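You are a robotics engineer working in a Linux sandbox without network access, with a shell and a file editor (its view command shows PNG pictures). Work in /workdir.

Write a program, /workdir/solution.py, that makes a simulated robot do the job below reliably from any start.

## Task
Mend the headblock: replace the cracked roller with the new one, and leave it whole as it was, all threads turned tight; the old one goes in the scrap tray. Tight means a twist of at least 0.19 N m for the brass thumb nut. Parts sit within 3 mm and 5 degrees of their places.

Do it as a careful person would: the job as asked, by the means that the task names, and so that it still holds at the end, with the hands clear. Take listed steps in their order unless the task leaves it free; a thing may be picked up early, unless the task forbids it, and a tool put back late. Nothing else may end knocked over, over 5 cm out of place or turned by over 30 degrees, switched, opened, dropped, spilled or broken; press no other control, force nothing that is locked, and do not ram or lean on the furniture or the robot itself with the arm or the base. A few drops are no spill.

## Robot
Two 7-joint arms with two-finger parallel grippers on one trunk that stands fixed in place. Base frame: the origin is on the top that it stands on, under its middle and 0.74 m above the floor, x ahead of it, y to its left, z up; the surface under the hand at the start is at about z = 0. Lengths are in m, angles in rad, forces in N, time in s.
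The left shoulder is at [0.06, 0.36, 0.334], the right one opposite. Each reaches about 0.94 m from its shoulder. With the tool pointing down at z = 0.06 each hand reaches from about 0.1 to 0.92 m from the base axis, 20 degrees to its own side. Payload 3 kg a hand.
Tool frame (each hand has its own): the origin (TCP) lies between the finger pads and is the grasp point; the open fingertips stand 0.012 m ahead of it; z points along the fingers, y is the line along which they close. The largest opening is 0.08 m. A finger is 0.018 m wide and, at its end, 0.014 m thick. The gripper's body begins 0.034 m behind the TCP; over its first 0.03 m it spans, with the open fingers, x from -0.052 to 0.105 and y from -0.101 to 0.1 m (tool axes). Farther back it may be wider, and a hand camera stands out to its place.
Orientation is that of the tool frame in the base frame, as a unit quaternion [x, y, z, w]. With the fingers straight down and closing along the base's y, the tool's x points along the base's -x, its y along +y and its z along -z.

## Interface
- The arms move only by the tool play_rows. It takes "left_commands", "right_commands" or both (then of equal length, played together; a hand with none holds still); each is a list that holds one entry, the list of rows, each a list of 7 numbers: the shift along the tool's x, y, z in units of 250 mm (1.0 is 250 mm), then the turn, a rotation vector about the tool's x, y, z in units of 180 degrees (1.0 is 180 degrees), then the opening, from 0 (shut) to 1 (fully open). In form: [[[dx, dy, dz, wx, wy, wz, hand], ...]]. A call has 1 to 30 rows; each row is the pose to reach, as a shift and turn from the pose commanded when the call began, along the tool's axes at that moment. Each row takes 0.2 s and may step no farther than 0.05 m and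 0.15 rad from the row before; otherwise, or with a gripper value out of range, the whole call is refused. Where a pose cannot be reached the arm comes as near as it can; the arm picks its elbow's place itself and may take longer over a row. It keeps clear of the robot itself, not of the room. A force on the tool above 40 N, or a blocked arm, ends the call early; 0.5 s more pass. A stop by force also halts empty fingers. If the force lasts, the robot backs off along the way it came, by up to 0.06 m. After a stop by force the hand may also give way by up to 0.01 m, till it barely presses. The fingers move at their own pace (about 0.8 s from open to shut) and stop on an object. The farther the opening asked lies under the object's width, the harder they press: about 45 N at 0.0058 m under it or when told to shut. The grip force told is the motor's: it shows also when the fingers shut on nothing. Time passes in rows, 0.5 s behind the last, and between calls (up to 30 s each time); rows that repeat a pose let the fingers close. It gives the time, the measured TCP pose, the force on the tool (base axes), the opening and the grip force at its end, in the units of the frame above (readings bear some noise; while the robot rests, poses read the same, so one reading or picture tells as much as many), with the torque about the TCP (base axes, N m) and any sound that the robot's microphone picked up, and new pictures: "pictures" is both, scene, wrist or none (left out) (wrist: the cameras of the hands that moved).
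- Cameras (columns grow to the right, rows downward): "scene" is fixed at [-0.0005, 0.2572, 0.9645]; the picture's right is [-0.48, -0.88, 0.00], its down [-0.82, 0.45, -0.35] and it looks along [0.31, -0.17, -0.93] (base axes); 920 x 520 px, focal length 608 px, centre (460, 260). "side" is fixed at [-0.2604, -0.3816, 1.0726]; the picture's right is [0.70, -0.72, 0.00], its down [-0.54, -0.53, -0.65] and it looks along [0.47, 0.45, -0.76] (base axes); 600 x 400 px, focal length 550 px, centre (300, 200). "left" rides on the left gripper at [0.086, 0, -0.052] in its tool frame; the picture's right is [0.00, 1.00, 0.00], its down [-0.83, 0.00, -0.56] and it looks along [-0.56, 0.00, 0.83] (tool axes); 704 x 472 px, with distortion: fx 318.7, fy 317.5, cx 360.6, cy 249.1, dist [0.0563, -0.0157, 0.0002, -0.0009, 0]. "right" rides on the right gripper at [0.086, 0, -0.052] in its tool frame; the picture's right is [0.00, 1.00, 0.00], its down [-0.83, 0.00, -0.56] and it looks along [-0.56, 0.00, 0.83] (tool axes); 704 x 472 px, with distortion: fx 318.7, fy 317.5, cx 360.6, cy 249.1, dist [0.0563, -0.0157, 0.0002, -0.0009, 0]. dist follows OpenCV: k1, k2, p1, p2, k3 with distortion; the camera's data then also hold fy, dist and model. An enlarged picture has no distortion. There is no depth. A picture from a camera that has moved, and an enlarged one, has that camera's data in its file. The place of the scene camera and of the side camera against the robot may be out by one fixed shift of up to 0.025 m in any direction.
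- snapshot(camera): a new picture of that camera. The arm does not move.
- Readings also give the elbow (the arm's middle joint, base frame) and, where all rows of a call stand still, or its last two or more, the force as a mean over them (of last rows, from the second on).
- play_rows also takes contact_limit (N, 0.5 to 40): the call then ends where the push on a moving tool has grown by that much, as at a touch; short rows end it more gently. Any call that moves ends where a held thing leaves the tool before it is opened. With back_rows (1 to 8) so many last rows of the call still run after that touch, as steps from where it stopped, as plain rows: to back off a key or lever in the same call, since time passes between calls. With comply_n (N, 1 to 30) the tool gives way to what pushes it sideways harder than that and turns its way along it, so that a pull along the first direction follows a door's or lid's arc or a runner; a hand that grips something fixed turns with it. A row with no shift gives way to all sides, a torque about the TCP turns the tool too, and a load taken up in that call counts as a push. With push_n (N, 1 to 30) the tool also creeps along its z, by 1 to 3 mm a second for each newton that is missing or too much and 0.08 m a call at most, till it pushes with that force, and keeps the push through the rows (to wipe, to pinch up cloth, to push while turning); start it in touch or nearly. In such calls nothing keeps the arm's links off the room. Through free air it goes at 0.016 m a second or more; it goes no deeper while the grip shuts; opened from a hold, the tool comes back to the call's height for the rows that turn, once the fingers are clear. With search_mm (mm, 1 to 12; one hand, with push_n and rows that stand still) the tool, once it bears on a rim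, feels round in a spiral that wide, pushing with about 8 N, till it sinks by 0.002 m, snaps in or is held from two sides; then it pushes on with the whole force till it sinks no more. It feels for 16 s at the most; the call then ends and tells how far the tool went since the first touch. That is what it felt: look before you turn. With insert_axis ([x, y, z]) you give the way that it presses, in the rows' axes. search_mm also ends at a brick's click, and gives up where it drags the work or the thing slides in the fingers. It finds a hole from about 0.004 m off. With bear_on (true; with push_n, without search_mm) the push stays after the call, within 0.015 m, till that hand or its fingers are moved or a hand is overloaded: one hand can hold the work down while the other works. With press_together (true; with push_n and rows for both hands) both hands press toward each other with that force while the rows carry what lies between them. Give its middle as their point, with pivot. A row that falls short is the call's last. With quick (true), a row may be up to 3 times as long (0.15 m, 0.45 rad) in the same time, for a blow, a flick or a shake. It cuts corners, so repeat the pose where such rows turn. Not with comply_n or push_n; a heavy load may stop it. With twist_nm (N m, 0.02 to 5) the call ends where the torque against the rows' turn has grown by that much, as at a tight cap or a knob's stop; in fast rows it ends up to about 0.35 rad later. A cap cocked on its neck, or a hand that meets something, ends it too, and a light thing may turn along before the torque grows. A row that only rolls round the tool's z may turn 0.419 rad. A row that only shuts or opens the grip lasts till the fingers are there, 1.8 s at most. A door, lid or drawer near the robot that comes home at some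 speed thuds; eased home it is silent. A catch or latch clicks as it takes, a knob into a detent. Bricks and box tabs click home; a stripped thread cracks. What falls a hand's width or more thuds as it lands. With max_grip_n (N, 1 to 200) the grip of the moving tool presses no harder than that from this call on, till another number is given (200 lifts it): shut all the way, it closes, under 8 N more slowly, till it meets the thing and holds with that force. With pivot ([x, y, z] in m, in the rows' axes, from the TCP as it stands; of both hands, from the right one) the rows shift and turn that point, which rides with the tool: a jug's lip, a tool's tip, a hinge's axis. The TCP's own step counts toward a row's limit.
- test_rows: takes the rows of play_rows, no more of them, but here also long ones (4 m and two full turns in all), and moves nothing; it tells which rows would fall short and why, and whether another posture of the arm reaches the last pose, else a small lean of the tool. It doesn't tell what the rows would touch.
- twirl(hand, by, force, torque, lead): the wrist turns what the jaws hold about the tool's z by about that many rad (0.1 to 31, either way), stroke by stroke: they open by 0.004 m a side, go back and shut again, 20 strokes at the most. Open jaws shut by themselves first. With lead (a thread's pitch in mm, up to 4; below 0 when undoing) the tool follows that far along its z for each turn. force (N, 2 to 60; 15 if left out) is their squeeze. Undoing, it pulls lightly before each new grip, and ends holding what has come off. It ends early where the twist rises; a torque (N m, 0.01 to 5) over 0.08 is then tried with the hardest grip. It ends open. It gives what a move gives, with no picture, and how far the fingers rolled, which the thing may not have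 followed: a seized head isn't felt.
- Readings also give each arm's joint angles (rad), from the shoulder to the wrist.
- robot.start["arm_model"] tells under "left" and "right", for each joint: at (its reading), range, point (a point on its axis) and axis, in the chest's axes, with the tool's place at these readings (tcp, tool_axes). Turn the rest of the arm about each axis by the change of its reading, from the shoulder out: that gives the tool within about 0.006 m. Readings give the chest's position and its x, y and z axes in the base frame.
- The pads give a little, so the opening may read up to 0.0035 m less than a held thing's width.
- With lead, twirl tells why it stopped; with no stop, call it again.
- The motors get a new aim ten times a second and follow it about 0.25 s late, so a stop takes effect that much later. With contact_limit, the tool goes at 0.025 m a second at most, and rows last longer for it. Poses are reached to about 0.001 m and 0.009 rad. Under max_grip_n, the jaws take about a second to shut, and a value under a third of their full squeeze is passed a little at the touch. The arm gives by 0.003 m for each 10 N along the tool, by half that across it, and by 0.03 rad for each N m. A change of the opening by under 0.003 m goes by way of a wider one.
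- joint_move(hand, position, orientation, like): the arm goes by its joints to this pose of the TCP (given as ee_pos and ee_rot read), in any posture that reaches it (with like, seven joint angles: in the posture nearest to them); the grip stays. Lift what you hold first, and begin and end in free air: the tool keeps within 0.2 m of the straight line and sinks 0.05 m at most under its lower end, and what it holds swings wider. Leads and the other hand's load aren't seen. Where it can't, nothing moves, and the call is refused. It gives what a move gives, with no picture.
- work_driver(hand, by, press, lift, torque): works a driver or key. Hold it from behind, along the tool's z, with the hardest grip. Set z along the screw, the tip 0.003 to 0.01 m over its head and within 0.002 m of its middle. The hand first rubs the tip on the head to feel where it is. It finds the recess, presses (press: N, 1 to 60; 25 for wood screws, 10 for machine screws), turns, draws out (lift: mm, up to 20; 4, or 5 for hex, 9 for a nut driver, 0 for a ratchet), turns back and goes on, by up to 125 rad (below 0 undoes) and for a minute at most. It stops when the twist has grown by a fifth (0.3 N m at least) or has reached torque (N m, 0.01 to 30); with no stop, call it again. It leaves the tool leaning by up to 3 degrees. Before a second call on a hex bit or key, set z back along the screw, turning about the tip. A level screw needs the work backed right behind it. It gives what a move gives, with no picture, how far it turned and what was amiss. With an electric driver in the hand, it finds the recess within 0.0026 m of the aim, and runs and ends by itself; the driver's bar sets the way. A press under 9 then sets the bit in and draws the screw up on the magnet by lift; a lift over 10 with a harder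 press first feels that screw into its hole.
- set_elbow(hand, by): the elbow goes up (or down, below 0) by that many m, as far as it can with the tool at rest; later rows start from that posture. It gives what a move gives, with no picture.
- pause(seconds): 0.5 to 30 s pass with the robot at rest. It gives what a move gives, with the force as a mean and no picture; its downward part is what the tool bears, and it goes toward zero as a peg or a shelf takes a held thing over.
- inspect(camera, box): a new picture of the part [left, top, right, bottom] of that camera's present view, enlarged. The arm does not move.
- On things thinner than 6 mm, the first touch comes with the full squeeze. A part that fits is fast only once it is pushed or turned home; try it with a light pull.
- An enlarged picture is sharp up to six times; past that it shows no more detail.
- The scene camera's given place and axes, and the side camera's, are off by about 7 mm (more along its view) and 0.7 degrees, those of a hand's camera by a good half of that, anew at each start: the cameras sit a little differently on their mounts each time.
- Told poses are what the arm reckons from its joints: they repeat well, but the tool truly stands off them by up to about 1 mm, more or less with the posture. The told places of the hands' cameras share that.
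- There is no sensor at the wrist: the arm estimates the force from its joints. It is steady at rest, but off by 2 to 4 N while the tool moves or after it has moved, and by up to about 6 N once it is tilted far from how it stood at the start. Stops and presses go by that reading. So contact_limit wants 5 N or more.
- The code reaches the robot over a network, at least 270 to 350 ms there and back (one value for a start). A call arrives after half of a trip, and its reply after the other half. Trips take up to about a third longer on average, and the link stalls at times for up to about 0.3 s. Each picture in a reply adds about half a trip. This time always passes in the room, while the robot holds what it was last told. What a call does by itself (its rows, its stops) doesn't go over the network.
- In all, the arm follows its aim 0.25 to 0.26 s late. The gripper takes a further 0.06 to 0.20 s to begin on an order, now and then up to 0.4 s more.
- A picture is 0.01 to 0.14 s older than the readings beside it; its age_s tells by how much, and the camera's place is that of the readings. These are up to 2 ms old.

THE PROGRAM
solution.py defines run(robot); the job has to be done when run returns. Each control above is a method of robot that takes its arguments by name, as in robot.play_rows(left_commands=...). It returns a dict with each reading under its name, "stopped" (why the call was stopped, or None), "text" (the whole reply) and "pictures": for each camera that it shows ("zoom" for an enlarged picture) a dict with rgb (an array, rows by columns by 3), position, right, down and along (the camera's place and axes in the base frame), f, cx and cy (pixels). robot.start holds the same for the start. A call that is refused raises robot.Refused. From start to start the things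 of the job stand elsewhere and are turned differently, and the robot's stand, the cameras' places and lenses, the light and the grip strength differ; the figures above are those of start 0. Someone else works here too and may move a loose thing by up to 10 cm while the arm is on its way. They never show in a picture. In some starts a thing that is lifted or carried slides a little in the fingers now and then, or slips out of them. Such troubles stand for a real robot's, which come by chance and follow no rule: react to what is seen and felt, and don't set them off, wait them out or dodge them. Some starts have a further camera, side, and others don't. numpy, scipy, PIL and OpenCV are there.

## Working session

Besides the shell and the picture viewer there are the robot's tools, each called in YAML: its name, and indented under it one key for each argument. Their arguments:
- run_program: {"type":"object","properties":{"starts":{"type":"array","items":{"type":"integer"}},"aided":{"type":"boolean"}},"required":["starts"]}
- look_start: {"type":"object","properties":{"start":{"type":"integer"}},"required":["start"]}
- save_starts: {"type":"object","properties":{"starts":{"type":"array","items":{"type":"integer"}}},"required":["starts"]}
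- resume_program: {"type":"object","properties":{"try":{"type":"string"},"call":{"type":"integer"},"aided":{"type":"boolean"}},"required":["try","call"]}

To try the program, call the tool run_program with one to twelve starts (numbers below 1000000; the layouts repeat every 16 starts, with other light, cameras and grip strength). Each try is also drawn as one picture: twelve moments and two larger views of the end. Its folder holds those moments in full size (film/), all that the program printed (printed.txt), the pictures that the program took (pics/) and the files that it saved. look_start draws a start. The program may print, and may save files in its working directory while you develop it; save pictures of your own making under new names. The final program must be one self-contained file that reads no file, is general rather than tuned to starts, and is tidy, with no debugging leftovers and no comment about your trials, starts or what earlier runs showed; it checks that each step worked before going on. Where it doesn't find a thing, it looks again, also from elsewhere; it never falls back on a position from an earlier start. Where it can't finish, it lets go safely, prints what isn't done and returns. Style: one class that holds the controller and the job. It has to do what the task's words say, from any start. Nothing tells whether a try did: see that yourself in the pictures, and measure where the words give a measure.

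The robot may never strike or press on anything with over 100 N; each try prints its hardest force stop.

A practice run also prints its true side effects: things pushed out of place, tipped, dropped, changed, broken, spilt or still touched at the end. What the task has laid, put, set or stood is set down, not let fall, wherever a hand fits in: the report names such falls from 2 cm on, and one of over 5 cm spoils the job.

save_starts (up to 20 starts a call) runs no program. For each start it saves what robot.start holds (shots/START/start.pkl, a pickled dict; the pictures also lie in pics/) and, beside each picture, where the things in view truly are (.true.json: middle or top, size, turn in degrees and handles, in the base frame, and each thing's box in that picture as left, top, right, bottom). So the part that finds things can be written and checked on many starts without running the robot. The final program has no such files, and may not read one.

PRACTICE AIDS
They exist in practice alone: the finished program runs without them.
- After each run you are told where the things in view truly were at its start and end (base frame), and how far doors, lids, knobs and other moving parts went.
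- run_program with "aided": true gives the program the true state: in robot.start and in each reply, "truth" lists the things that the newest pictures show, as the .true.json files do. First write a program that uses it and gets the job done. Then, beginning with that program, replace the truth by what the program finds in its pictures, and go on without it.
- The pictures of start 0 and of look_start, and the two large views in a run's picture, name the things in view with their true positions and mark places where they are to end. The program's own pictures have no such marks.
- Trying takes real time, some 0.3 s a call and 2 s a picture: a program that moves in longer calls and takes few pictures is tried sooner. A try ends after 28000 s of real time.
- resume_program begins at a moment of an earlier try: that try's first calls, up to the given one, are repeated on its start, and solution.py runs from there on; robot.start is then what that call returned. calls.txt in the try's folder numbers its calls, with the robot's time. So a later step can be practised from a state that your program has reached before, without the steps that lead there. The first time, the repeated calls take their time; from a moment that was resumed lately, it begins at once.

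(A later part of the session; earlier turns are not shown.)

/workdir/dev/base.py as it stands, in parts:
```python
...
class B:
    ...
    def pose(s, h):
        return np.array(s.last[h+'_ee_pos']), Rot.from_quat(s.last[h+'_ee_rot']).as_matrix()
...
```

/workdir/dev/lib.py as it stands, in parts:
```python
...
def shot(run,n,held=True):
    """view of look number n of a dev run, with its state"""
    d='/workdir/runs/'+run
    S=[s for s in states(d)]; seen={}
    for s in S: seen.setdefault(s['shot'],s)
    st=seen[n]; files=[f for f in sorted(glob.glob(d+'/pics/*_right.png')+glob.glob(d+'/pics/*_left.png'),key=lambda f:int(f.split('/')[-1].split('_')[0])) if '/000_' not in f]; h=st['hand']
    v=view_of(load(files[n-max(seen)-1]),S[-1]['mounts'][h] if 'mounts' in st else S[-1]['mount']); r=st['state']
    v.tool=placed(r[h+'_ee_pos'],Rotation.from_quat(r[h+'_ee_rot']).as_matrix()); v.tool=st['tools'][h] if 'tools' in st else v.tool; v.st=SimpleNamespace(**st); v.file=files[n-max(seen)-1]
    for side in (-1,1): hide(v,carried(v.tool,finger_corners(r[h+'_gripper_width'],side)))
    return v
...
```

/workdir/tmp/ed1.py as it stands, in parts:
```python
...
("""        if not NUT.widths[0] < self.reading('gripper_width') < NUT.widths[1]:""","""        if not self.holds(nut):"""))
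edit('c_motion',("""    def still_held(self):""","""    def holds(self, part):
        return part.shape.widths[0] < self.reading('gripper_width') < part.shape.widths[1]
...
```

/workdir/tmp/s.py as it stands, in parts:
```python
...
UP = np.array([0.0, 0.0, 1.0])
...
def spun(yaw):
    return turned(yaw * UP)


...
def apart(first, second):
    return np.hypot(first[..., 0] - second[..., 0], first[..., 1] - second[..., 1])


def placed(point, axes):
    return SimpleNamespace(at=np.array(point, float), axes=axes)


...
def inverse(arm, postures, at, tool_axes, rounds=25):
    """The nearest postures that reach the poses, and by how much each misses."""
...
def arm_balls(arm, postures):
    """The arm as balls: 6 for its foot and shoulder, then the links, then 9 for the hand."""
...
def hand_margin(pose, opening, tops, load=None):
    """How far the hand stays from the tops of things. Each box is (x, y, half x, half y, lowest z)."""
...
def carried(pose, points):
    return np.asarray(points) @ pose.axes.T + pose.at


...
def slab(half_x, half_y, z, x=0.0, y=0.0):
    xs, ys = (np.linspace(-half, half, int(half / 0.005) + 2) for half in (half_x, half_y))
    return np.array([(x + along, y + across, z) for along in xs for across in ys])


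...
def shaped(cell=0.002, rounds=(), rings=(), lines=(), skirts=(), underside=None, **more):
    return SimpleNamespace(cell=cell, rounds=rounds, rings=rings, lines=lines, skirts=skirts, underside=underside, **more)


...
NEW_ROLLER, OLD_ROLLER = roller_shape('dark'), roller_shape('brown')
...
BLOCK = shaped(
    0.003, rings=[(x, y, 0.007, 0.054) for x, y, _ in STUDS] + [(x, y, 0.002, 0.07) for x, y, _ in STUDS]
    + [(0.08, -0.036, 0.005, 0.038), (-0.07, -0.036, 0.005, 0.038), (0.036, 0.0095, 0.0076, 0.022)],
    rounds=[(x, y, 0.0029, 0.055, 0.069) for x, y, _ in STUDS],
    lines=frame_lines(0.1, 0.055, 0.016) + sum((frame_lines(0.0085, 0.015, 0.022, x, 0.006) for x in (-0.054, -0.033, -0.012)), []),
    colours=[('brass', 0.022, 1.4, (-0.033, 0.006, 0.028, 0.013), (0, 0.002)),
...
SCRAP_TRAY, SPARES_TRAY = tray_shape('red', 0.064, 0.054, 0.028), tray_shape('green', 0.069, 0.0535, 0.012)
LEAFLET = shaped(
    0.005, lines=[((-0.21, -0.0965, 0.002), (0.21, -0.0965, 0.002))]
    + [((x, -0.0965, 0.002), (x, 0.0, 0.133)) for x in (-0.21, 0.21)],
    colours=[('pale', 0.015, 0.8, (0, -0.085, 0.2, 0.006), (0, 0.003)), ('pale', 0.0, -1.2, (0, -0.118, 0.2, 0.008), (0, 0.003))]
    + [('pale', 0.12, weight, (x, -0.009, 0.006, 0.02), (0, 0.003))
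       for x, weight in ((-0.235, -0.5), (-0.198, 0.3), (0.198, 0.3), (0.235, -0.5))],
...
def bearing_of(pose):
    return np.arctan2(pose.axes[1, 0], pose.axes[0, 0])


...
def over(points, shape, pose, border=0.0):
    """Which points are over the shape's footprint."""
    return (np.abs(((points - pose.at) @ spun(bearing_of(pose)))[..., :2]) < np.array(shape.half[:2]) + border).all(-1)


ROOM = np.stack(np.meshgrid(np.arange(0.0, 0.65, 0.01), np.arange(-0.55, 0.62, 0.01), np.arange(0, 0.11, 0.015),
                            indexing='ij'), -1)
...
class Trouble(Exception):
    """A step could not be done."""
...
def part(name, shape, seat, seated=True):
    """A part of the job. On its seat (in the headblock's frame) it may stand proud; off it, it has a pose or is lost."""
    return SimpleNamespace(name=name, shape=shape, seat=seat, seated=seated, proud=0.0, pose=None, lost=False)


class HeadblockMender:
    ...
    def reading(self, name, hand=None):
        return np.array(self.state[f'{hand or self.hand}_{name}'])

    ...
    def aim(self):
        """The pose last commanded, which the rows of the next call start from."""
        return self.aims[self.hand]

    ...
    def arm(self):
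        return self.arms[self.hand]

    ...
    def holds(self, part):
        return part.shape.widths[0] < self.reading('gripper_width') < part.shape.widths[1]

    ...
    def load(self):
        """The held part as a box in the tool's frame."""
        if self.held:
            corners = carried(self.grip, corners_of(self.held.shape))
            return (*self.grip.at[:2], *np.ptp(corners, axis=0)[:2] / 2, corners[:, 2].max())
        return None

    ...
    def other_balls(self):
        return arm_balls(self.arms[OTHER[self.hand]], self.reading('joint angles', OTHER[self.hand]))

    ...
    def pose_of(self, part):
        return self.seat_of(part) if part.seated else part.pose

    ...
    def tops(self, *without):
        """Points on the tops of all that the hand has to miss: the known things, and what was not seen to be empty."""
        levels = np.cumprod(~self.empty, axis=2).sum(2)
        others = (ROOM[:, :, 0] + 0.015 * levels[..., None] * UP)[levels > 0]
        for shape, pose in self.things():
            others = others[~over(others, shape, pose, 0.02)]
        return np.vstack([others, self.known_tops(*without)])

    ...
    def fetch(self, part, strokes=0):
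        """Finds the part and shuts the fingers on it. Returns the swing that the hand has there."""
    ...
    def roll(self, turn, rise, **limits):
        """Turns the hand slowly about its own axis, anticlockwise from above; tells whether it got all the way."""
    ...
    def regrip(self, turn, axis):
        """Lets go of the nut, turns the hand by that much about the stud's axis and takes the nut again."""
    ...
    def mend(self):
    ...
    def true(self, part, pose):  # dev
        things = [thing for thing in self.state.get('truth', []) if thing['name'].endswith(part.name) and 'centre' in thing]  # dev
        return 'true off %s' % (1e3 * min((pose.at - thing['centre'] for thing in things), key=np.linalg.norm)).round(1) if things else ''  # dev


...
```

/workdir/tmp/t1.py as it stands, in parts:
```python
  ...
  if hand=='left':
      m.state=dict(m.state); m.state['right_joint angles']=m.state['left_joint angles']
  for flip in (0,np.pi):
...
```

```bash
cd /workdir; cp -r dev dev_bak_057; for d in runs/057_*; do echo "$d: $(grep -B1 -E '^[0-9.]+ look' $d/log.txt | grep -E ' turn ' | awk '{print $5,$7,$11}' | tr '\n' ';') $(grep -c CRASH $d/log.txt)"; done; grep -v sight runs/057_start265/log.txt | grep -A32 "STEP put the cover on" | cut -c1-200 | head -48; for s in 263 266; do grep -v sight runs/057_start$s/log.txt | grep -B4 -A4 -E "above 40|force on the tool (rose|is|went)|overload|limit" | cut -c1-220; done
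```

```text
runs/057_start254: s [ [;s [ [-0.6898;s [ [-0.0915;s [ [-0.3622;s [0.2659 0.0243;-0.34 0.52 0.0245;s [ ];-0.32 0.36 0.0244; 0
runs/057_start255: s [ [;s [ ];s [ ];s [ [-0.2956;s [ [-0.0636;-0.37 0.48 0.0244;s [ ];-0.29 0.51 0.0244; 0
runs/057_start256: s [ [;s [0.3107 [0.1383;s [ [-0.2337;s [0.3102 [-0.2144;s [ [;-0.35 0.42 0.0246;s [ [;-0.33 0.47 0.0243; 0
runs/057_start257: s [ [-0.2275;s [0.3074 0.4396;s [0.3076 0.2067;s [0.3073 0.046;s [0.3076 -0.0382;-0.30 0.44 0.0243;s [ ];-0.36 0.45 0.0246; 0
runs/057_start258: s [ [-0.3674;s [0.3651 0.3412;s [0.3648 -1.0455;s [0.3647 0.004;s [0.364 -0.4765;-0.28 0.67 0.0243;s [0.3641 1.2208;-0.31 0.43 0.0243; 0
runs/057_start261: s [ [;s [ [-0.2936;s [0.2165 -0.3411;s [0.2164 [0.0199;s [ ];-0.36 0.35 0.0245;s [ ];-0.35 0.46 0.0243; 0
runs/057_start262: s [ [;s [ [-0.1104;s [ [;s [ [-0.5398;s [ [;-0.29 0.43 0.0245;s [ [-0.3908;-0.29 0.60 0.0245; 0
runs/057_start263: s [0.1654 0.072;s [0.1654 1.0624;s [0.1656 0.2334;s [ ];s [ [-0.0272;-0.32 0.58 0.0243;s [0.1654 -0.3146;-0.30 0.48 0.0243; 0
runs/057_start264: s [ [-0.1252;s [0.2116 0.3425;s [ ];s [0.2115 0.2055;s [ [;-0.28 0.66 0.0245;s [ [-0.4262;-0.31 0.63 0.0244; 0
runs/057_start265: s [0.1636 [0.5446;s [ [-0.3589;s [0.163 1.78;s [ ];s [ [;-0.34 0.38 0.0244;s [0.1626 [-0.329;-0.28 0.45 0.0246; 0
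runs/057_start266: s [ ];s [ ];s [ ];s [ [;s [ ];-0.38 0.53 0.0246;s [ [-0.3216;-0.35 0.37 0.0246; 0
runs/057_start267: s [0.2576 0.1553;s [0.2584 [;s [0.2573 -0.9763;s [ ];s [0.2578 0.6646;-0.29 0.48 0.0244;s [ ];-0.35 0.36 0.0244; 0
643.0 STEP put the cover on
650.8 look 63 [0.2803 0.05   0.3605] [-0.3  0.4]
655.2 look 64 [ 0.3002 -0.1503  0.4194] [-0.3  0.5]
658.6 look 65 [0.3    0.1202 0.3994] [-0.3  0.4]
658.6 plan 1 margin 0.123 room 0.020 [0.2998 0.0704 0.014 ] yaw 150 lean 0.00
663.5 look 66 [0.2994 0.0703 0.1344] [-0.2  0.4]
665.6 look 67 [0.3004 0.0705 0.0543] [-0.2  0.4]
665.6 fetch cover q 0.91 [0.2993 0.0706 0.0057] [-0.377   0.2877  0.1063] 
670.0 lower gap 0.3 off [0.3 0. ] [-0.6 -0.9  0.8]
671.6 shut 38 0.0497 34.9 [-0.5  0.2  2. ]
673.6 plan 2 margin 0.007 room 0.023 [0.2575 0.0409 0.12  ] yaw -73 lean 0.00
680.0 look 68 [0.2578 0.0404 0.12  ] [-0.3  0.4]
680.0 grip cover q 0.92 [ 0.2207  0.0815  0.4429 -0.0022  0.0099  0.0109] w 0.0497 
680.0 block q 0.51 s 167 [0.1628 0.0096 0.0003] [ 0.7355 -1.3688  0.2507] turn -0.12 
680.0 TROUBLE the arm finds no way to the cover
683.4 plan 68 margin 0.028 room 0.018 [0.4399 0.2701 0.0189] yaw -90 lean -0.00
687.3 look 69 [0.4394 0.2702 0.055 ] [-0.3  0.4]
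687.3 grip cover q 0.86 [-0.0603  0.0014 -0.1129  0.0068 -0.0602 -0.0142] w 0.0497 
692.0 stop stopped in row 11 (right hand): the force on the tool changed by as much as was asked; the commanded pose now lies on the row's line, as far along as the tool got [0.44   0.2702 0.0146] [0.
692.0 lower gap -0.2 off [0.1 0. ] [ 0.4 -1.2  0.8]
696.4 STEP put the cover on
707.4 look 70 [0.2806 0.0497 0.36  ] [-0.3  0.4]
711.8 look 71 [ 0.3005 -0.1503  0.4195] [-0.3  0.4]
715.0 look 72 [0.3002 0.1204 0.4005] [-0.3  0.4]
715.0 block q 0.49 s 353 [ 0.1615  0.0095 -0.0002] [-1.2439 -0.0963 -0.1595] turn -0.10 
722.9 HAND left
726.7 plan 1 margin 0.056 room 0.018 [0.4401 0.27   0.0138] yaw -90 lean 0.00
729.7 look 73 [0.4394 0.2704 0.134 ] [0.5 0.1]
731.7 look 74 [0.4403 0.2694 0.0538] [0.5 0.1]
731.7 fetch cover q 0.93 [0.4403 0.2692 0.0056] [ 0.3096 -0.0832  0.0806] 
736.1 lower gap 0.6 off [ 0.2 -0.4] [ 0.3 -0.4  2.9]
737.7 shut 38 0.0497 35.4 [ 0.3 -0.9  2.4]
739.8 plan 2 margin 0.048 room 0.081 [0.2573 0.0383 0.12  ] yaw -73 lean 0.00
743.8 look 75 [0.2567 0.0381 0.1191] [0.5 0.1]
743.8 grip cover q 0.82 [ 0.2095 -0.1864 -0.6898 -0.0119  0.0042  0.1031] w 0.0495 
743.8 block q 0.50 s 158 [0.1631 0.0095 0.0002] [ 1.5623 -0.0008  0.178 ] turn 0.10 
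743.8 plan 0 margin -0.003 room 0.008 [0.1635 0.009  0.0604] yaw -73 lean -0.00
747.5 look 76 [0.1634 0.0095 0.1099] [0.5 0.1]
747.5 grip cover q 0.70 [-0.024   0.0414 -0.0665 -0.0106 -0.0638 -0.0234] w 0.0495 
747.5 block q 0.48 s 153 [ 0.163   0.0093 -0.0001] [-0.1112 -0.1802 -0.0953] turn -0.09 
753.2 stop stopped in row 13 (left hand): the force on the tool changed by as much as was asked; the commanded pose now lies on the row's line, as far along as the tool got [0.1638 0.0091 0.0606] [0.1
753.2 lower gap 0.3 off [0.5 0.3] [ 1.5 -0.5  3.5]
756.1 look 77 [0.1634 0.0088 0.1001] [0.5 0.1]
757.9 look 78 [0.163  0.0083 0.1807] [0.5 0.1]
757.9 seated cover q 0.91 [ 0.0908  0.3758 -0.1784] tilt 0.1 
757.9 STEP do up the first nut
763.6 look 79 [ 0.2805 -0.0506  0.3591] [0.5 0.1]
768.2 look 80 [0.3002 0.1491 0.4194] [0.5 0.1]
729.3 stop stopped in row 6 (right hand): the force on the tool changed by as much as was asked; the commanded pose now lies on the row's line, as far along as the tool got [0.1655 0.1536 0.0761] [0.1654 0.1534 0.0569] [
729.3 lower gap 15.2 off [0.1 0.1] [-0.9 -1.9 -0.4]
729.3 look 61 [0.1654 0.1535 0.0761] [ 0.7 -0.3]
729.3 grip cover q 0.75 [ 0.0282  0.0051  0.0106 -0.0018 -0.0451 -0.0089] w 0.0494 
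740.4 stop stopped in row 2 (right hand): the force on the tool passed its limit at 40 N (the readings are from after the stop); the commanded pose is now the measured one [0.1657 0.1511 0.0609] [0.1652 0.1533 0.0761] [-
740.4 look 62 [0.1655 0.1513 0.0608] [ 0.7 -0.3]
740.4 grip cover q 0.82 [ 0.0079  0.0135 -0.101   0.0091  0.2438  0.0003] w 0.0496 
740.4 felt gap -0.1 [ 0.1571 -2.0876 -0.162 ]
743.4 look 63 [0.1663 0.1516 0.1011] [ 0.7 -0.3]
1061.1 look 116 [ 0.1794 -0.0376  0.1277] [0.5 0.6]
1061.1 grip nut q 0.92 [-0.009   0.0217 -0.22   -0.0021  0.2948  0.0002] w 0.0261 
1061.1 block q 0.74 s 238 [ 0.2157  0.032  -0.0002] [-0.0709  0.6253 -0.161 ] turn 0.01 
1061.1 stud q 0.62 [ 0.1788 -0.0365  0.0001] [-0.7911  0.586 ]
1065.5 stop stopped in row 10 (right hand): the force on the tool passed its limit at 40 N (the readings are from after the stop); the commanded pose is now the measured one [ 0.1788 -0.037   0.0784] [ 0.1786 -0.0366  0.
1065.5 lower gap 0.6 off [ 0.2 -0.4] [-0.9 -0.6  0.4]
1072.8 HAND left
1075.8 plan 4 margin 0.016 room 0.050 [ 0.1796 -0.0371  0.0783] yaw -28 lean 0.00
1078.8 look 117 [ 0.1797 -0.0366  0.1985] [ 0.3 -0.5]
```

```bash
cd /workdir; cat dev/lib.py | head -60; ls shots/0 shots/0/pics 2>/dev/null; sed -n 1,150p dev/a_geom.py
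```

```text
import sys,pickle,glob,json,time
sys.path.insert(0,'/workdir/dev')
from truth import *
for _f in ('a_geom','b_vision'):
    exec(compile(open(f'/workdir/dev/{_f}.py').read(),_f+'.py','exec'))
np.set_printoptions(precision=4,suppress=True,linewidth=170)
def load(f):
    if f.endswith('.pkl'): return pickle.load(open(f,'rb'))
    p=json.load(open(f[:-4]+'.json')); p['rgb']=cv2.imread(f)[...,::-1].copy(); return p
def draw(view, items, zoom=3, pad=25, size=None):
    eye=eye_of(view); P=[]
    for shape,pose in items:
        p,_=edges_of(shape,(eye.at-pose.at)@pose.axes); P.append(project(view,carried(pose,p)))
    P=np.vstack(P); H,W=view.clear.shape; P=P[(P>0).all(1)&(P<[W,H]).all(1)]
    if not len(P): return np.zeros((size or 50,size or 50,3),np.uint8)
    lo=np.maximum(P.min(0)-pad,0).astype(int); hi=np.minimum(P.max(0)+pad,[W,H]).astype(int)
    im=(view.rgb*(0.6+0.4*view.clear[...,None]))[lo[1]:hi[1],lo[0]:hi[0],::-1].astype(np.uint8)
    if size: zoom=size/max(im.shape[:2])
    im=cv2.resize(im,None,fx=zoom,fy=zoom,interpolation=cv2.INTER_CUBIC)
    for x,y in (P-lo+.5)*zoom-.5: cv2.circle(im,(int(round(x*8)),int(round(y*8))),8,(255,0,255),-1,cv2.LINE_AA,3)
    if size:
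        o=np.zeros((size,size,3),np.uint8); im=im[:size,:size]; o[:im.shape[0],:im.shape[1]]=im; im=o
    return im
def sheet(ims,cols,out='/workdir/tmp/a.png'):
    h=max(i.shape[0] for i in ims); w=max(i.shape[1] for i in ims)
    ims=[np.pad(i,((0,h-i.shape[0]),(0,w-i.shape[1]),(0,0))) for i in ims]
    while len(ims)%cols: ims.append(ims[0]*0)
    cv2.imwrite(out,np.vstack([np.hstack(ims[i:i+cols]) for i in range(0,len(ims),cols)]))
def shp(**k): return shaped(**k)
def response(views, shape, poses):
    """mean contrast exactly on the model's edges"""
    tot=[]
    for v,p in zip(views,poses if isinstance(poses,list) else [poses]*len(views)):
        f=probe(v,shape,p,0)
        if f: tot.append(firmness(f.contrast[:,0]).mean()+0.002*f.change[:,0].mean())
    return np.mean(tot) if tot else 0
def tune(views, make, x0, steps, poses):
    from scipy.optimize import minimize
    x0=np.array(x0,float); steps=np.array(steps,float)
    r=minimize(lambda d:-response(views,make(*(x0+d*steps)),poses),np.zeros(len(x0)),method='Nelder-Mead',options=dict(initial_simplex=np.vstack([np.zeros(len(x0)),np.eye(len(x0))]),xatol=.02,fatol=1e-4))
    return (x0+r.x*steps),-r.fun
def mk(f,mount,opening=.08):
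    p=load(f); v=view_of(p,mount)
    if 'ee' in p:
        tool=placed(p['ee'][0],Rotation.from_quat(p['ee'][1]).as_matrix())
        for side in (-1,1): hide(v,carried(tool,finger_corners(opening,side)))
    return v
def states(d):
    out=[]
    with open(d+'/states.pkl','rb') as f:
        while True:
            try: out.append(pickle.load(f))
            except EOFError: return out
def shot(run,n,held=True):
    """view of look number n of a dev run, with its state"""
    d='/workdir/runs/'+run
    S=[s for s in states(d)]; seen={}
    for s in S: seen.setdefault(s['shot'],s)
    st=seen[n]; files=[f for f in sorted(glob.glob(d+'/pics/*_right.png')+glob.glob(d+'/pics/*_left.png'),key=lambda f:int(f.split('/')[-1].split('_')[0])) if '/000_' not in f]; h=st['hand']
    v=view_of(load(files[n-max(seen)-1]),S[-1]['mounts'][h] if 'mounts' in st else S[-1]['mount']); r=st['state']
shots/0:
pics
start.pkl

shots/0/pics:
000_left.json
000_left.png
000_left.true.json
000_right.json
000_right.png
000_right.true.json
000_scene.json
000_scene.png
000_scene.true.json
000_side.json
000_side.png
000_side.true.json
"""Mends the headblock: nuts off, cover off, roller swapped, cover on, nuts tight."""
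from contextlib import suppress
from itertools import pairwise
from types import SimpleNamespace

import cv2
import numpy as np
from scipy import ndimage
from scipy.spatial import cKDTree
from scipy.spatial.transform import Rotation

UP = np.array([0.0, 0.0, 1.0])
SIDE = {'right': 1.0, 'left': -1.0}
OTHER = {'right': 'left', 'left': 'right'}
FULL_OPENING = 0.08
FINGERTIP = 0.012
CAMERA_CORNER = (0.105, 0.0, -0.04)


# ---------------------------------------------------------------- poses

def turned(vector):
    return Rotation.from_rotvec(vector).as_matrix()


def turn_between(first, second):
    """The rotation vector that takes the first axes to the second, in the first axes."""
    return Rotation.from_matrix(first.T @ second).as_rotvec()


def spun(yaw):
    return turned(yaw * UP)


def pointing_down(yaw, lean=0.0):
    """Tool axes with the camera looking toward yaw; a lean raises the camera's side."""
    return spun(yaw) @ np.diag([-1.0, 1.0, -1.0]) @ turned([0.0, lean, 0.0])


def yaw_of(axes):
    return np.arctan2(-axes[0, 1], axes[1, 1])


def lean_of(axes):
    return np.arcsin(np.clip(axes[2, 0], -1, 1))


def heading(yaw):
    return np.array([np.cos(yaw), np.sin(yaw), 0.0])


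def wrapped(angle, period=2 * np.pi):
    return (angle + period / 2) % period - period / 2


def at_height(point, z):
    return np.array([point[0], point[1], z])


def apart(first, second):
    return np.hypot(first[..., 0] - second[..., 0], first[..., 1] - second[..., 1])


def placed(point, axes):
    return SimpleNamespace(at=np.array(point, float), axes=axes)


def raised(pose, by):
    return placed(pose.at + by * UP, pose.axes)


def backed(tool, by):
    return placed(tool.at - by * tool.axes[:, 2], tool.axes)


def within(frame, pose):
    """The pose in the frame's own axes."""
    return placed((pose.at - frame.at) @ frame.axes, frame.axes.T @ pose.axes)


def joined(frame, pose):
    """The pose, given in the frame's own axes, in the base frame."""
    return placed(frame.at + frame.axes @ pose.at, frame.axes @ pose.axes)


def glide(start, end, step=0.04, turn=0.14, sweep=None):
    """Poses from start (left out) to end; sweep is the change of yaw, if not the shortest."""
    if sweep is None:
        sweep = wrapped(yaw_of(end.axes) - yaw_of(start.axes))
    tilt = turn_between(spun(sweep) @ start.axes, end.axes)
    count = max(np.linalg.norm(end.at - start.at) / step, (abs(sweep) + np.linalg.norm(tilt)) / turn)
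    count = max(1, int(np.ceil(count)))
    return [placed(start.at + share * (end.at - start.at), spun(share * sweep) @ start.axes @ turned(share * tilt))
            for share in np.arange(1, count + 1) / count]


# ---------------------------------------------------------------- the arms and what they must miss

def read_arm(start, hand):
    model, chest = start['arm_model'][hand], np.array(start['chest position'])
    frame = np.array(start['chest axes']).T
    low, high = np.array(model['range']).T
    axes = np.array(model['axis']) @ frame.T
    return SimpleNamespace(
        zero=np.array(model['at']), low=low, high=high, side=SIDE[hand],
        points=np.array(model['point']) @ frame.T + chest, axes=axes / np.linalg.norm(axes, axis=1)[:, None],
        tcp=frame @ model['tcp'] + chest,
        tool=Rotation.from_matrix(frame @ np.array(model['tool_axes']).T).as_matrix())


def forward(arm, postures):
    """Joint points, joint axes, TCP and tool axes for many postures."""
    postures = np.atleast_2d(postures)
    frame, shift = np.tile(np.eye(3), (len(postures), 1, 1)), np.zeros((len(postures), 3))
    points, axes = [], []
    for joint in range(7):
        points.append(frame @ arm.points[joint] + shift)
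        axes.append(frame @ arm.axes[joint])
        frame = frame @ turned(np.outer(postures[:, joint] - arm.zero[joint], arm.axes[joint]))
        shift = points[-1] - frame @ arm.points[joint]
    return np.stack(points, 1), np.stack(axes, 1), frame @ arm.tcp + shift, frame @ arm.tool


def inverse(arm, postures, at, tool_axes, rounds=25):
    """The nearest postures that reach the poses, and by how much each misses."""
    postures = np.atleast_2d(postures).copy()
    for _ in range(rounds):
        points, axes, tcp, tool = forward(arm, postures)
        twist = Rotation.from_matrix(tool_axes @ tool.transpose(0, 2, 1)).as_rotvec()
        error = np.hstack([at - tcp, 0.3 * twist])
        miss = np.linalg.norm(error, axis=1)
        if miss.max() < 3e-4:
            break
        rates = np.concatenate([np.cross(axes, tcp[:, None] - points), 0.3 * axes], 2)
        damped = rates.transpose(0, 2, 1) @ rates + 1e-4 * np.eye(6)
        change = (rates @ np.linalg.solve(damped, error[..., None]))[..., 0]
        change *= np.minimum(1, 0.4 / (np.abs(change).max(1, keepdims=True) + 1e-9))
        postures = np.clip(postures + change, arm.low, arm.high)
    return postures, miss


def seed_posture(arm, pose, swivel):
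    """A rough elbow-up posture for the pose, with the elbow swung outward by swivel."""
    reach = pose.at - arm.points[0]
    bearing = arm.side * np.arctan2(reach[1], reach[0])
    middle = (arm.low[6] + arm.high[6]) / 2
    roll = middle + wrapped(bearing - arm.side * yaw_of(pose.axes) + 0.5 * swivel - middle)
    posture = [bearing - swivel, 0.4, swivel, 2.2, -0.8 * swivel, 0.6, roll]
    return np.clip(posture, arm.low + 0.1, arm.high - 0.1)
```

```bash
cd /workdir; cat > tmp/lay.py <<'E'
import json,glob,numpy as np
L={}
for d in sorted(glob.glob('shots/*'),key=lambda d:int(d.split('/')[1])):
    n=int(d.split('/')[1]); T=L.setdefault(n%16,{})
    for f in glob.glob(d+'/pics/*.true.json'):
        j=json.load(open(f)); j=j if isinstance(j,list) else j.get('things',j)
        for t in j:
            if 'centre' in t: T.setdefault(t['name'],t)
import pickle; pickle.dump(L,open('tmp/layouts.pkl','wb'))
for k,T in L.items():
    print(k,' | '.join('%s %.3f %.3f %s'%(nm[:7],*T[nm]['centre'][:2],round(T[nm].get('yaw',0))) if nm in T else nm+' ?' for nm in ('headblock','new roller','scrap tray','green spares tray','headblock leaflet','green tile block')), T['new roller']['centre'][2] if 'new roller' in T else '')
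print({nm:(t['centre'],t.get('size')) for nm,t in L[0].items() if 'key' not in nm})
E
python3 tmp/lay.py
```

```text
0 headblo 0.311 0.155 -96 | new rol 0.209 0.159 -91 | scrap tray ? | green s 0.220 0.361 -78 | headblo 0.501 0.133 -88 | green t 0.510 0.460 89 0.01
1 headblo 0.308 0.093 -122 | new rol 0.303 0.262 -50 | scrap t 0.308 -0.149 -90 | green s 0.304 0.376 -94 | headblo 0.544 0.193 -97 | green t 0.560 0.460 89 0.01
2 headblo 0.366 0.168 -88 | new rol 0.256 0.208 -175 | scrap tray ? | green s 0.296 0.380 -82 | headblo 0.538 0.107 -90 | green t 0.560 0.460 89 0.01
3 headblo 0.236 0.025 -87 | new rol 0.066 0.143 16 | scrap tray ? | green s 0.270 0.260 -90 | headblo 0.482 -0.008 -79 | green t 0.560 0.360 89 0.01
4 headblo 0.337 -0.009 -89 | new rol 0.235 0.133 -106 | scrap tray ? | green s 0.326 0.263 -107 | headblo 0.543 -0.045 -86 | green t 0.560 0.360 89 0.01
5 headblo 0.216 0.125 -92 | new rol 0.228 0.340 18 | scrap t 0.229 -0.088 -65 | green s 0.265 0.340 -90 | headblo 0.463 0.120 -84 | green t 0.560 0.460 89 0.014
6 headblo 0.165 0.107 -70 | new rol 0.288 0.086 168 | scrap t 0.285 -0.171 -78 | green s 0.277 0.326 -67 | headblo 0.533 0.051 -110 | green t 0.560 0.410 89 0.01
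7 headblo 0.165 0.152 -85 | new rol 0.357 0.176 -49 | scrap t 0.320 -0.002 0 | green s 0.318 0.375 -88 | headblo 0.541 0.100 -97 | green t 0.560 0.460 89 0.01
8 headblo 0.211 0.114 -103 | new rol 0.362 0.259 106 | scrap t 0.290 -0.085 -99 | green s 0.264 0.372 -89 | headblo 0.557 0.076 -100 | green t 0.560 0.460 89 0.01
9 headblo 0.164 0.010 -73 | new rol 0.145 0.182 -7 | scrap t 0.325 -0.205 -84 | green s 0.295 0.221 -93 | headblo 0.547 -0.083 -78 | green t 0.560 0.360 89 0.01
10 headblo 0.215 0.032 -118 | new rol 0.262 0.188 5 | scrap t 0.283 -0.187 -76 | green s 0.230 0.307 -108 | headblo 0.459 0.142 -80 | green t 0.510 0.410 89 0.01
11 headblo 0.258 0.101 -130 | new rol 0.235 0.309 -112 | scrap t 0.254 -0.142 -103 | green s 0.266 0.322 -90 | headblo 0.556 0.144 -76 | green t 0.560 0.410 89 0.014
12 headblo 0.250 0.123 -80 | new rol 0.367 0.246 -110 | scrap t 0.282 -0.089 -108 | green s 0.272 0.324 -90 | headblo 0.542 0.154 -88 | green t 0.560 0.460 89 0.01
13 headblo 0.303 -0.039 -137 | new rol 0.124 0.157 144 | scrap t 0.296 -0.313 -116 | green s 0.320 0.171 -77 | headblo 0.543 -0.022 -86 | green t 0.560 0.260 89 0.01
14 headblo 0.267 0.136 -106 | new rol 0.295 0.352 -165 | scrap t 0.291 -0.128 -57 | green s 0.319 0.383 -96 | headblo 0.532 0.141 -99 | green t 0.560 0.460 89 0.014
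15 headblo 0.213 0.116 -76 | new rol 0.332 0.354 139 | scrap tray ? | green spares tray ? | headblo 0.498 0.123 -98 | green t 0.510 0.460 89 0.01
{'headblock': ([0.311, 0.155, 0.035], [0.2, 0.11, 0.07]), 'new roller': ([0.209, 0.159, 0.01], [0.032, 0.03, 0.02]), 'head cover': ([0.311, 0.155, 0.053], [0.188, 0.05, 0.011]), 'brass thumb nut': ([0.319, 0.233, 0.065], [0.027, 0.027, 0.014]), 'cracked roller': ([0.296, 0.121, 0.034], [0.032, 0.03, 0.02]), 'headblock leaflet': ([0.501, 0.133, 0.133], [0.42, 0.193, 0.265]), 'green tile block': ([0.51, 0.46, 0.048], [0.045, 0.045, 0.095]), 'green tour shirt': ([0.293, 0.591, 0.032], None), 'green spares tray': ([0.22, 0.361, 0.006], [0.14, 0.11, 0.012])}
```

```bash
cd /workdir; cat > dev/mock.py <<'E'
"""kinematics-only run of the job on random layouts: python3 dev/mock.py first last [step]"""
import os; os.environ['OMP_NUM_THREADS']=os.environ['OPENBLAS_NUM_THREADS']='1'
import sys,pickle,time,io,contextlib,traceback
src=''.join(open(f'/workdir/dev/{f}.py').read()+'\n' for f in ('a_geom','b_vision','c_motion','d_job'))
exec(compile(src,'mock_src','exec'))
cv2.setNumThreads(1)
np.set_printoptions(precision=3,suppress=True,linewidth=200)
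START=pickle.load(open('/workdir/shots/0/start.pkl','rb'))
def box(hx,hy,h): return shaped(tops=slab(hx,hy,h),half=(hx,hy))
def gap(a,b):
    return cKDTree(carried(a[1],slab(*a[0].half[:2],0))[:,:2]).query(carried(b[1],slab(*b[0].half[:2],0))[:,:2])[0].min()
def layout(seed):
    r=np.random.default_rng(seed); U=r.uniform
    P=lambda x,y,yaw,z=0: placed((x+dx,y+dy,z),spun(np.radians(yaw)))
    while True:
        dx,dy=r.choice([0,0,0,-0.05]),r.choice([0,0,0,0,-0.05,-0.05,-0.1,-0.1,-0.15,-0.2])
        L=dict(block=(BLOCK,P(U(.155,.375),U(.075,.175),U(-140,-50))),
               leaflet=(LEAFLET,P(U(.46,.56),U(0,.2),U(-110,-72))),
               scrap=(SCRAP_TRAY,P(U(.22,.335),U(-.15,0),U(0,180))),
               spares=(SPARES_TRAY,P(U(.255,.33),U(.315,.39),U(-112,-66))),
               tile=(box(.0225,.0225,.095),P(.56,.46,89)),shirt=(box(.09,.09,.06),P(.343,.591,0)),
               shirt2=(box(.09,.09,.06),P(.337,-.369,0)),tin=(box(.03,.02,.016),P(.14,.5,-87)))
        if L['block'][1].at[0]<0.155: continue
        feet=[(box(.085,.085,.1),placed((.06,s*.36,0),np.eye(3))) for s in (1,-1)]
        main=[L[k] for k in ('block','leaflet','scrap','spares')]
        if min(gap(a,b) for i,a in enumerate(main) for b in main[i+1:]+feet)<0.017: continue
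        if r.random()<0.2:
            roller=placed(carried(L['spares'][1],(U(-.038,.038),U(-.024,.024),0.014)),np.eye(3))
        else:
            for _ in range(100):
                roller=P(U(.06,.385),U(.12,.37),0,0.01)
                if min(gap((NEW_ROLLER,roller),b) for b in main+feet)>0.02 and np.hypot(*roller.at[:2])>0.14: break
            else: continue
        return L,roller,(dx,dy)
def good(p): return SimpleNamespace(at=p.at,axes=p.axes,quality=1,support=300,colour=1,merit=1)
refined=lambda views,shape,pose,*a,**k: good(pose)
fit=lambda views,shape,pose,*a,**k: good(pose)
right_side_up=lambda views,shape,pose: pose
without=lambda view,hulls: view
shows=lambda *a: True
class Mock(HeadblockMender):
    def __init__(s,seed):
        s.L,s.roller,s.off=layout(seed); s.log=[]; s.worst={}; s.t=0; s.step=''; s.swings=[]; s.changes=0
        super().__init__(SimpleNamespace(start=dict(START)))
        s.state=dict(s.state)
        global seen_empty,sightings,calibrate
        seen_empty=lambda v,l: s.true_empty()
        sightings=lambda views,shape,*a: [good(s.L[{id(LEAFLET):'leaflet',id(SCRAP_TRAY):'scrap',id(SPARES_TRAY):'spares'}.get(id(shape),'block')][1])]
        calibrate=lambda views,shape,g: s.L['block'][1]
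        s.cache=None
    def true_empty(s):
        if s.cache is None:
            e=np.ones(ROOM.shape[:3],bool); g=ROOM[:,:,0]
            e[(g[...,0]>0.68+s.off[0])|(g[...,1]<-0.47+s.off[1])|(g[...,1]>0.68+s.off[1])]=False
            lf=s.L['leaflet'][1]; loc=(g-lf.at)@lf.axes; e[(loc[...,1]>-0.112)&(abs(loc[...,0])<0.225+0.4*np.maximum(loc[...,1],0))]=False
            for k,(sh,p) in s.L.items(): e[over(g,sh,p,0.008)[...,None]&(ROOM[...,2]<sh.tops[:,2].max()+0.01)]=False
            for a in s.arms.values(): e[apart(g,a.points[0])<0.1]=False
            e[np.hypot(g[...,0],g[...,1])<0.06]=False
            s.cache=e
        return s.cache.copy()
    def note(s,*a): s.log.append('%.0f '%s.t+' '.join(str(x) for x in a))
    def record(s): pass
    def true(s,*a): return ''
    def hard(s,post):
        c,r=arm_balls(s.arm,post); m,z=c[:,6:],r[6:]; ob=s.other_balls()
        trunk=np.hypot(m[...,0],m[...,1])-0.0-z
        beside=np.minimum(apart(m,s.arm.points[0]),apart(m,ob[0][0,0]))-0.097
        feet=np.hypot(np.maximum(beside,0),np.maximum(m[...,2]-0.155,0))-z
        other=np.linalg.norm(m[:,:,None]-ob[0][0],axis=3)-z[:,None]-ob[1]
        own=np.linalg.norm(c[:,-10:,None]-c[:,None,:6],axis=3)-r[-10:,None]-r[:6]
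        return min(trunk.min(),feet.min(),other.min(),own.min())
    def trace(s,poses):
        post=s.reading('joint angles')[None]; out=[]
        for p in poses:
            post,miss=inverse(s.arm,post,p.at,p.axes)
            if miss[0]>0.002 or s.hard(post)<-0.005: break
            out.append(post[0])
        return out
    def arrive(s,pose,post):
        s.state[s.hand+'_joint angles']=post; s.tools[s.hand]=s.aims[s.hand]=pose
    def check(s,pose,post):
        if not s.block: return
        w=float(s.reading('gripper_width'))
        for k,(sh,p) in s.L.items():
            if k=='block': continue
            m=hand_margin(pose,w,carried(p,sh.tops[sh.tops[:,2]>0.005]),s.load if k not in('scrap','spares') else None)
            if k=='leaflet':
                c,r=arm_balls(s.arm,post[None]); t=carried(p,sh.tops[(abs(sh.tops[:,0])<0.212)&(abs(sh.tops[:,1])<0.098)])-0.02*UP
                a=(cKDTree(t).query(c[0,6:-5])[0]-r[6:-5]).min()
                if a<s.worst.get('arm',(1,))[0]: s.worst['arm']=(round(a,3),s.step)
            if m<s.worst.get(k,(1,))[0]: s.worst[k]=(round(m,3),s.step)
    def play(s,poses,openings=None,touching=False,**limits):
        done=s.trace(poses); s.t+=1+0.22*len(poses)
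        if openings:
            s.openings[s.hand]=openings[-1]; s.state[s.hand+'_gripper_width']=max(openings[0],openings[-1])
        elif not s.held: s.state[s.hand+'_gripper_width']=s.openings[s.hand]
        for p,q in zip(poses,done): s.check(p,q)
        if openings and not openings[-1]:
            near=min(s.parts,key=lambda p: 0 if p is s.held else np.linalg.norm(s.pose_of(p).at-s.aim.at))
            s.state[s.hand+'_gripper_width']=np.mean(near.shape.widths)
        if done: s.arrive(poses[len(done)-1],done[-1])
        if len(done)<len(poses): s.note('SHORT',poses[len(done)].at); s.short=getattr(s,'short',0)+1
        return len(done)==len(poses)
    def in_reach(s,poses): return len(s.trace(poses))==len(poses)
    def swing(s,pose,posture):
        post,miss=inverse(s.arm,posture,pose.at,pose.axes); s.t+=4
        if miss[0]>0.002 or s.hard(post)<-0.005: return False
        s.arrive(pose,post[0]); return True
    def look(s):
        if not s.held: s.state[s.hand+'_gripper_width']=s.openings[s.hand]
        s.empty|=s.true_empty(); return 'view'
    def map_table(s): s.leaflet,s.scrap_tray,s.spares_tray=(s.L[k][1] for k in('leaflet','scrap','spares'))
    def find_block(s,*a): return True
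    def find_upright(s,part,*a):
        part.pose=part.pose or s.roller; return True
    def change_hands(s): s.changes+=1; super().change_hands()
    def draw_out(s,part): raise Trouble('DRAW OUT')
    def stroke(s,nut,way):
        swing=s.fetch(nut,strokes=way); axis=s.aim.at; s.swings.append(round(swing/(np.pi/4)))
        for _ in range(2):
            if not s.roll(way*swing,0): raise Trouble('stroke short')
            s.regrip(-way*swing,axis)
        if not s.roll(way*swing,0): raise Trouble('stroke short')
        s.note('swing',swing,'reach %.2f'%apart(axis,s.arm.points[0]))
    def unscrew(s,nut): s.stroke(nut,1)
    def screw_tight(s,nut): s.stroke(nut,-1)
    def attempt(s,name,*a): s.step=name[:22]; return super().attempt(name,*a)
def one(seed):
    t=time.time(); m=Mock(seed); m.state['right_stopped']=m.state['stopped']=None; out=io.StringIO()
    with contextlib.redirect_stdout(out),contextlib.redirect_stderr(out): m.mend()
    b=m.L['block'][1]; lines=out.getvalue().strip().split('\n')
    open(f'/workdir/tmp/mock/{seed}.txt','w').write('\n'.join(m.log)+'\n'+out.getvalue())
    print(seed,'OK ' if 'mended' in lines[-1] else 'FAIL','block %.3f %.3f %.0f'%(*b.at[:2],np.degrees(bearing_of(b))),'roller',m.roller.at,'swings',m.swings,'hands',m.changes,'short',getattr(m,'short',0),
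          {k:(float(v[0]),v[1]) for k,v in m.worst.items() if v[0]<0.001},sorted(set(lines[:-1]))[:4],len(lines)-1,'%.0fs'%(time.time()-t),flush=True)
    return m
if __name__=='__main__':
    os.makedirs('/workdir/tmp/mock',exist_ok=True)
    for seed in range(*map(int,sys.argv[1:])): one(seed)
E
timeout 500 python3 dev/mock.py 0 3
```

```text
0 FAIL block 0.164 -0.021 -139 roller [0.257 0.194 0.014] swings [] hands 8 short 0 {} ['take off the first nut: the arm finds no way to the nut.'] 8 9s
1 FAIL block 0.301 0.071 -87 roller [0.358 0.242 0.01 ] swings [6, 6] hands 0 short 0 {} ['put the new roller on: the new roller does not go on.'] 8 15s
2 FAIL block 0.248 0.038 -53 roller [0.202 0.243 0.01 ] swings [6, 6] hands 2 short 0 {} ['put the new roller on: the new roller does not go on.'] 8 15s
```

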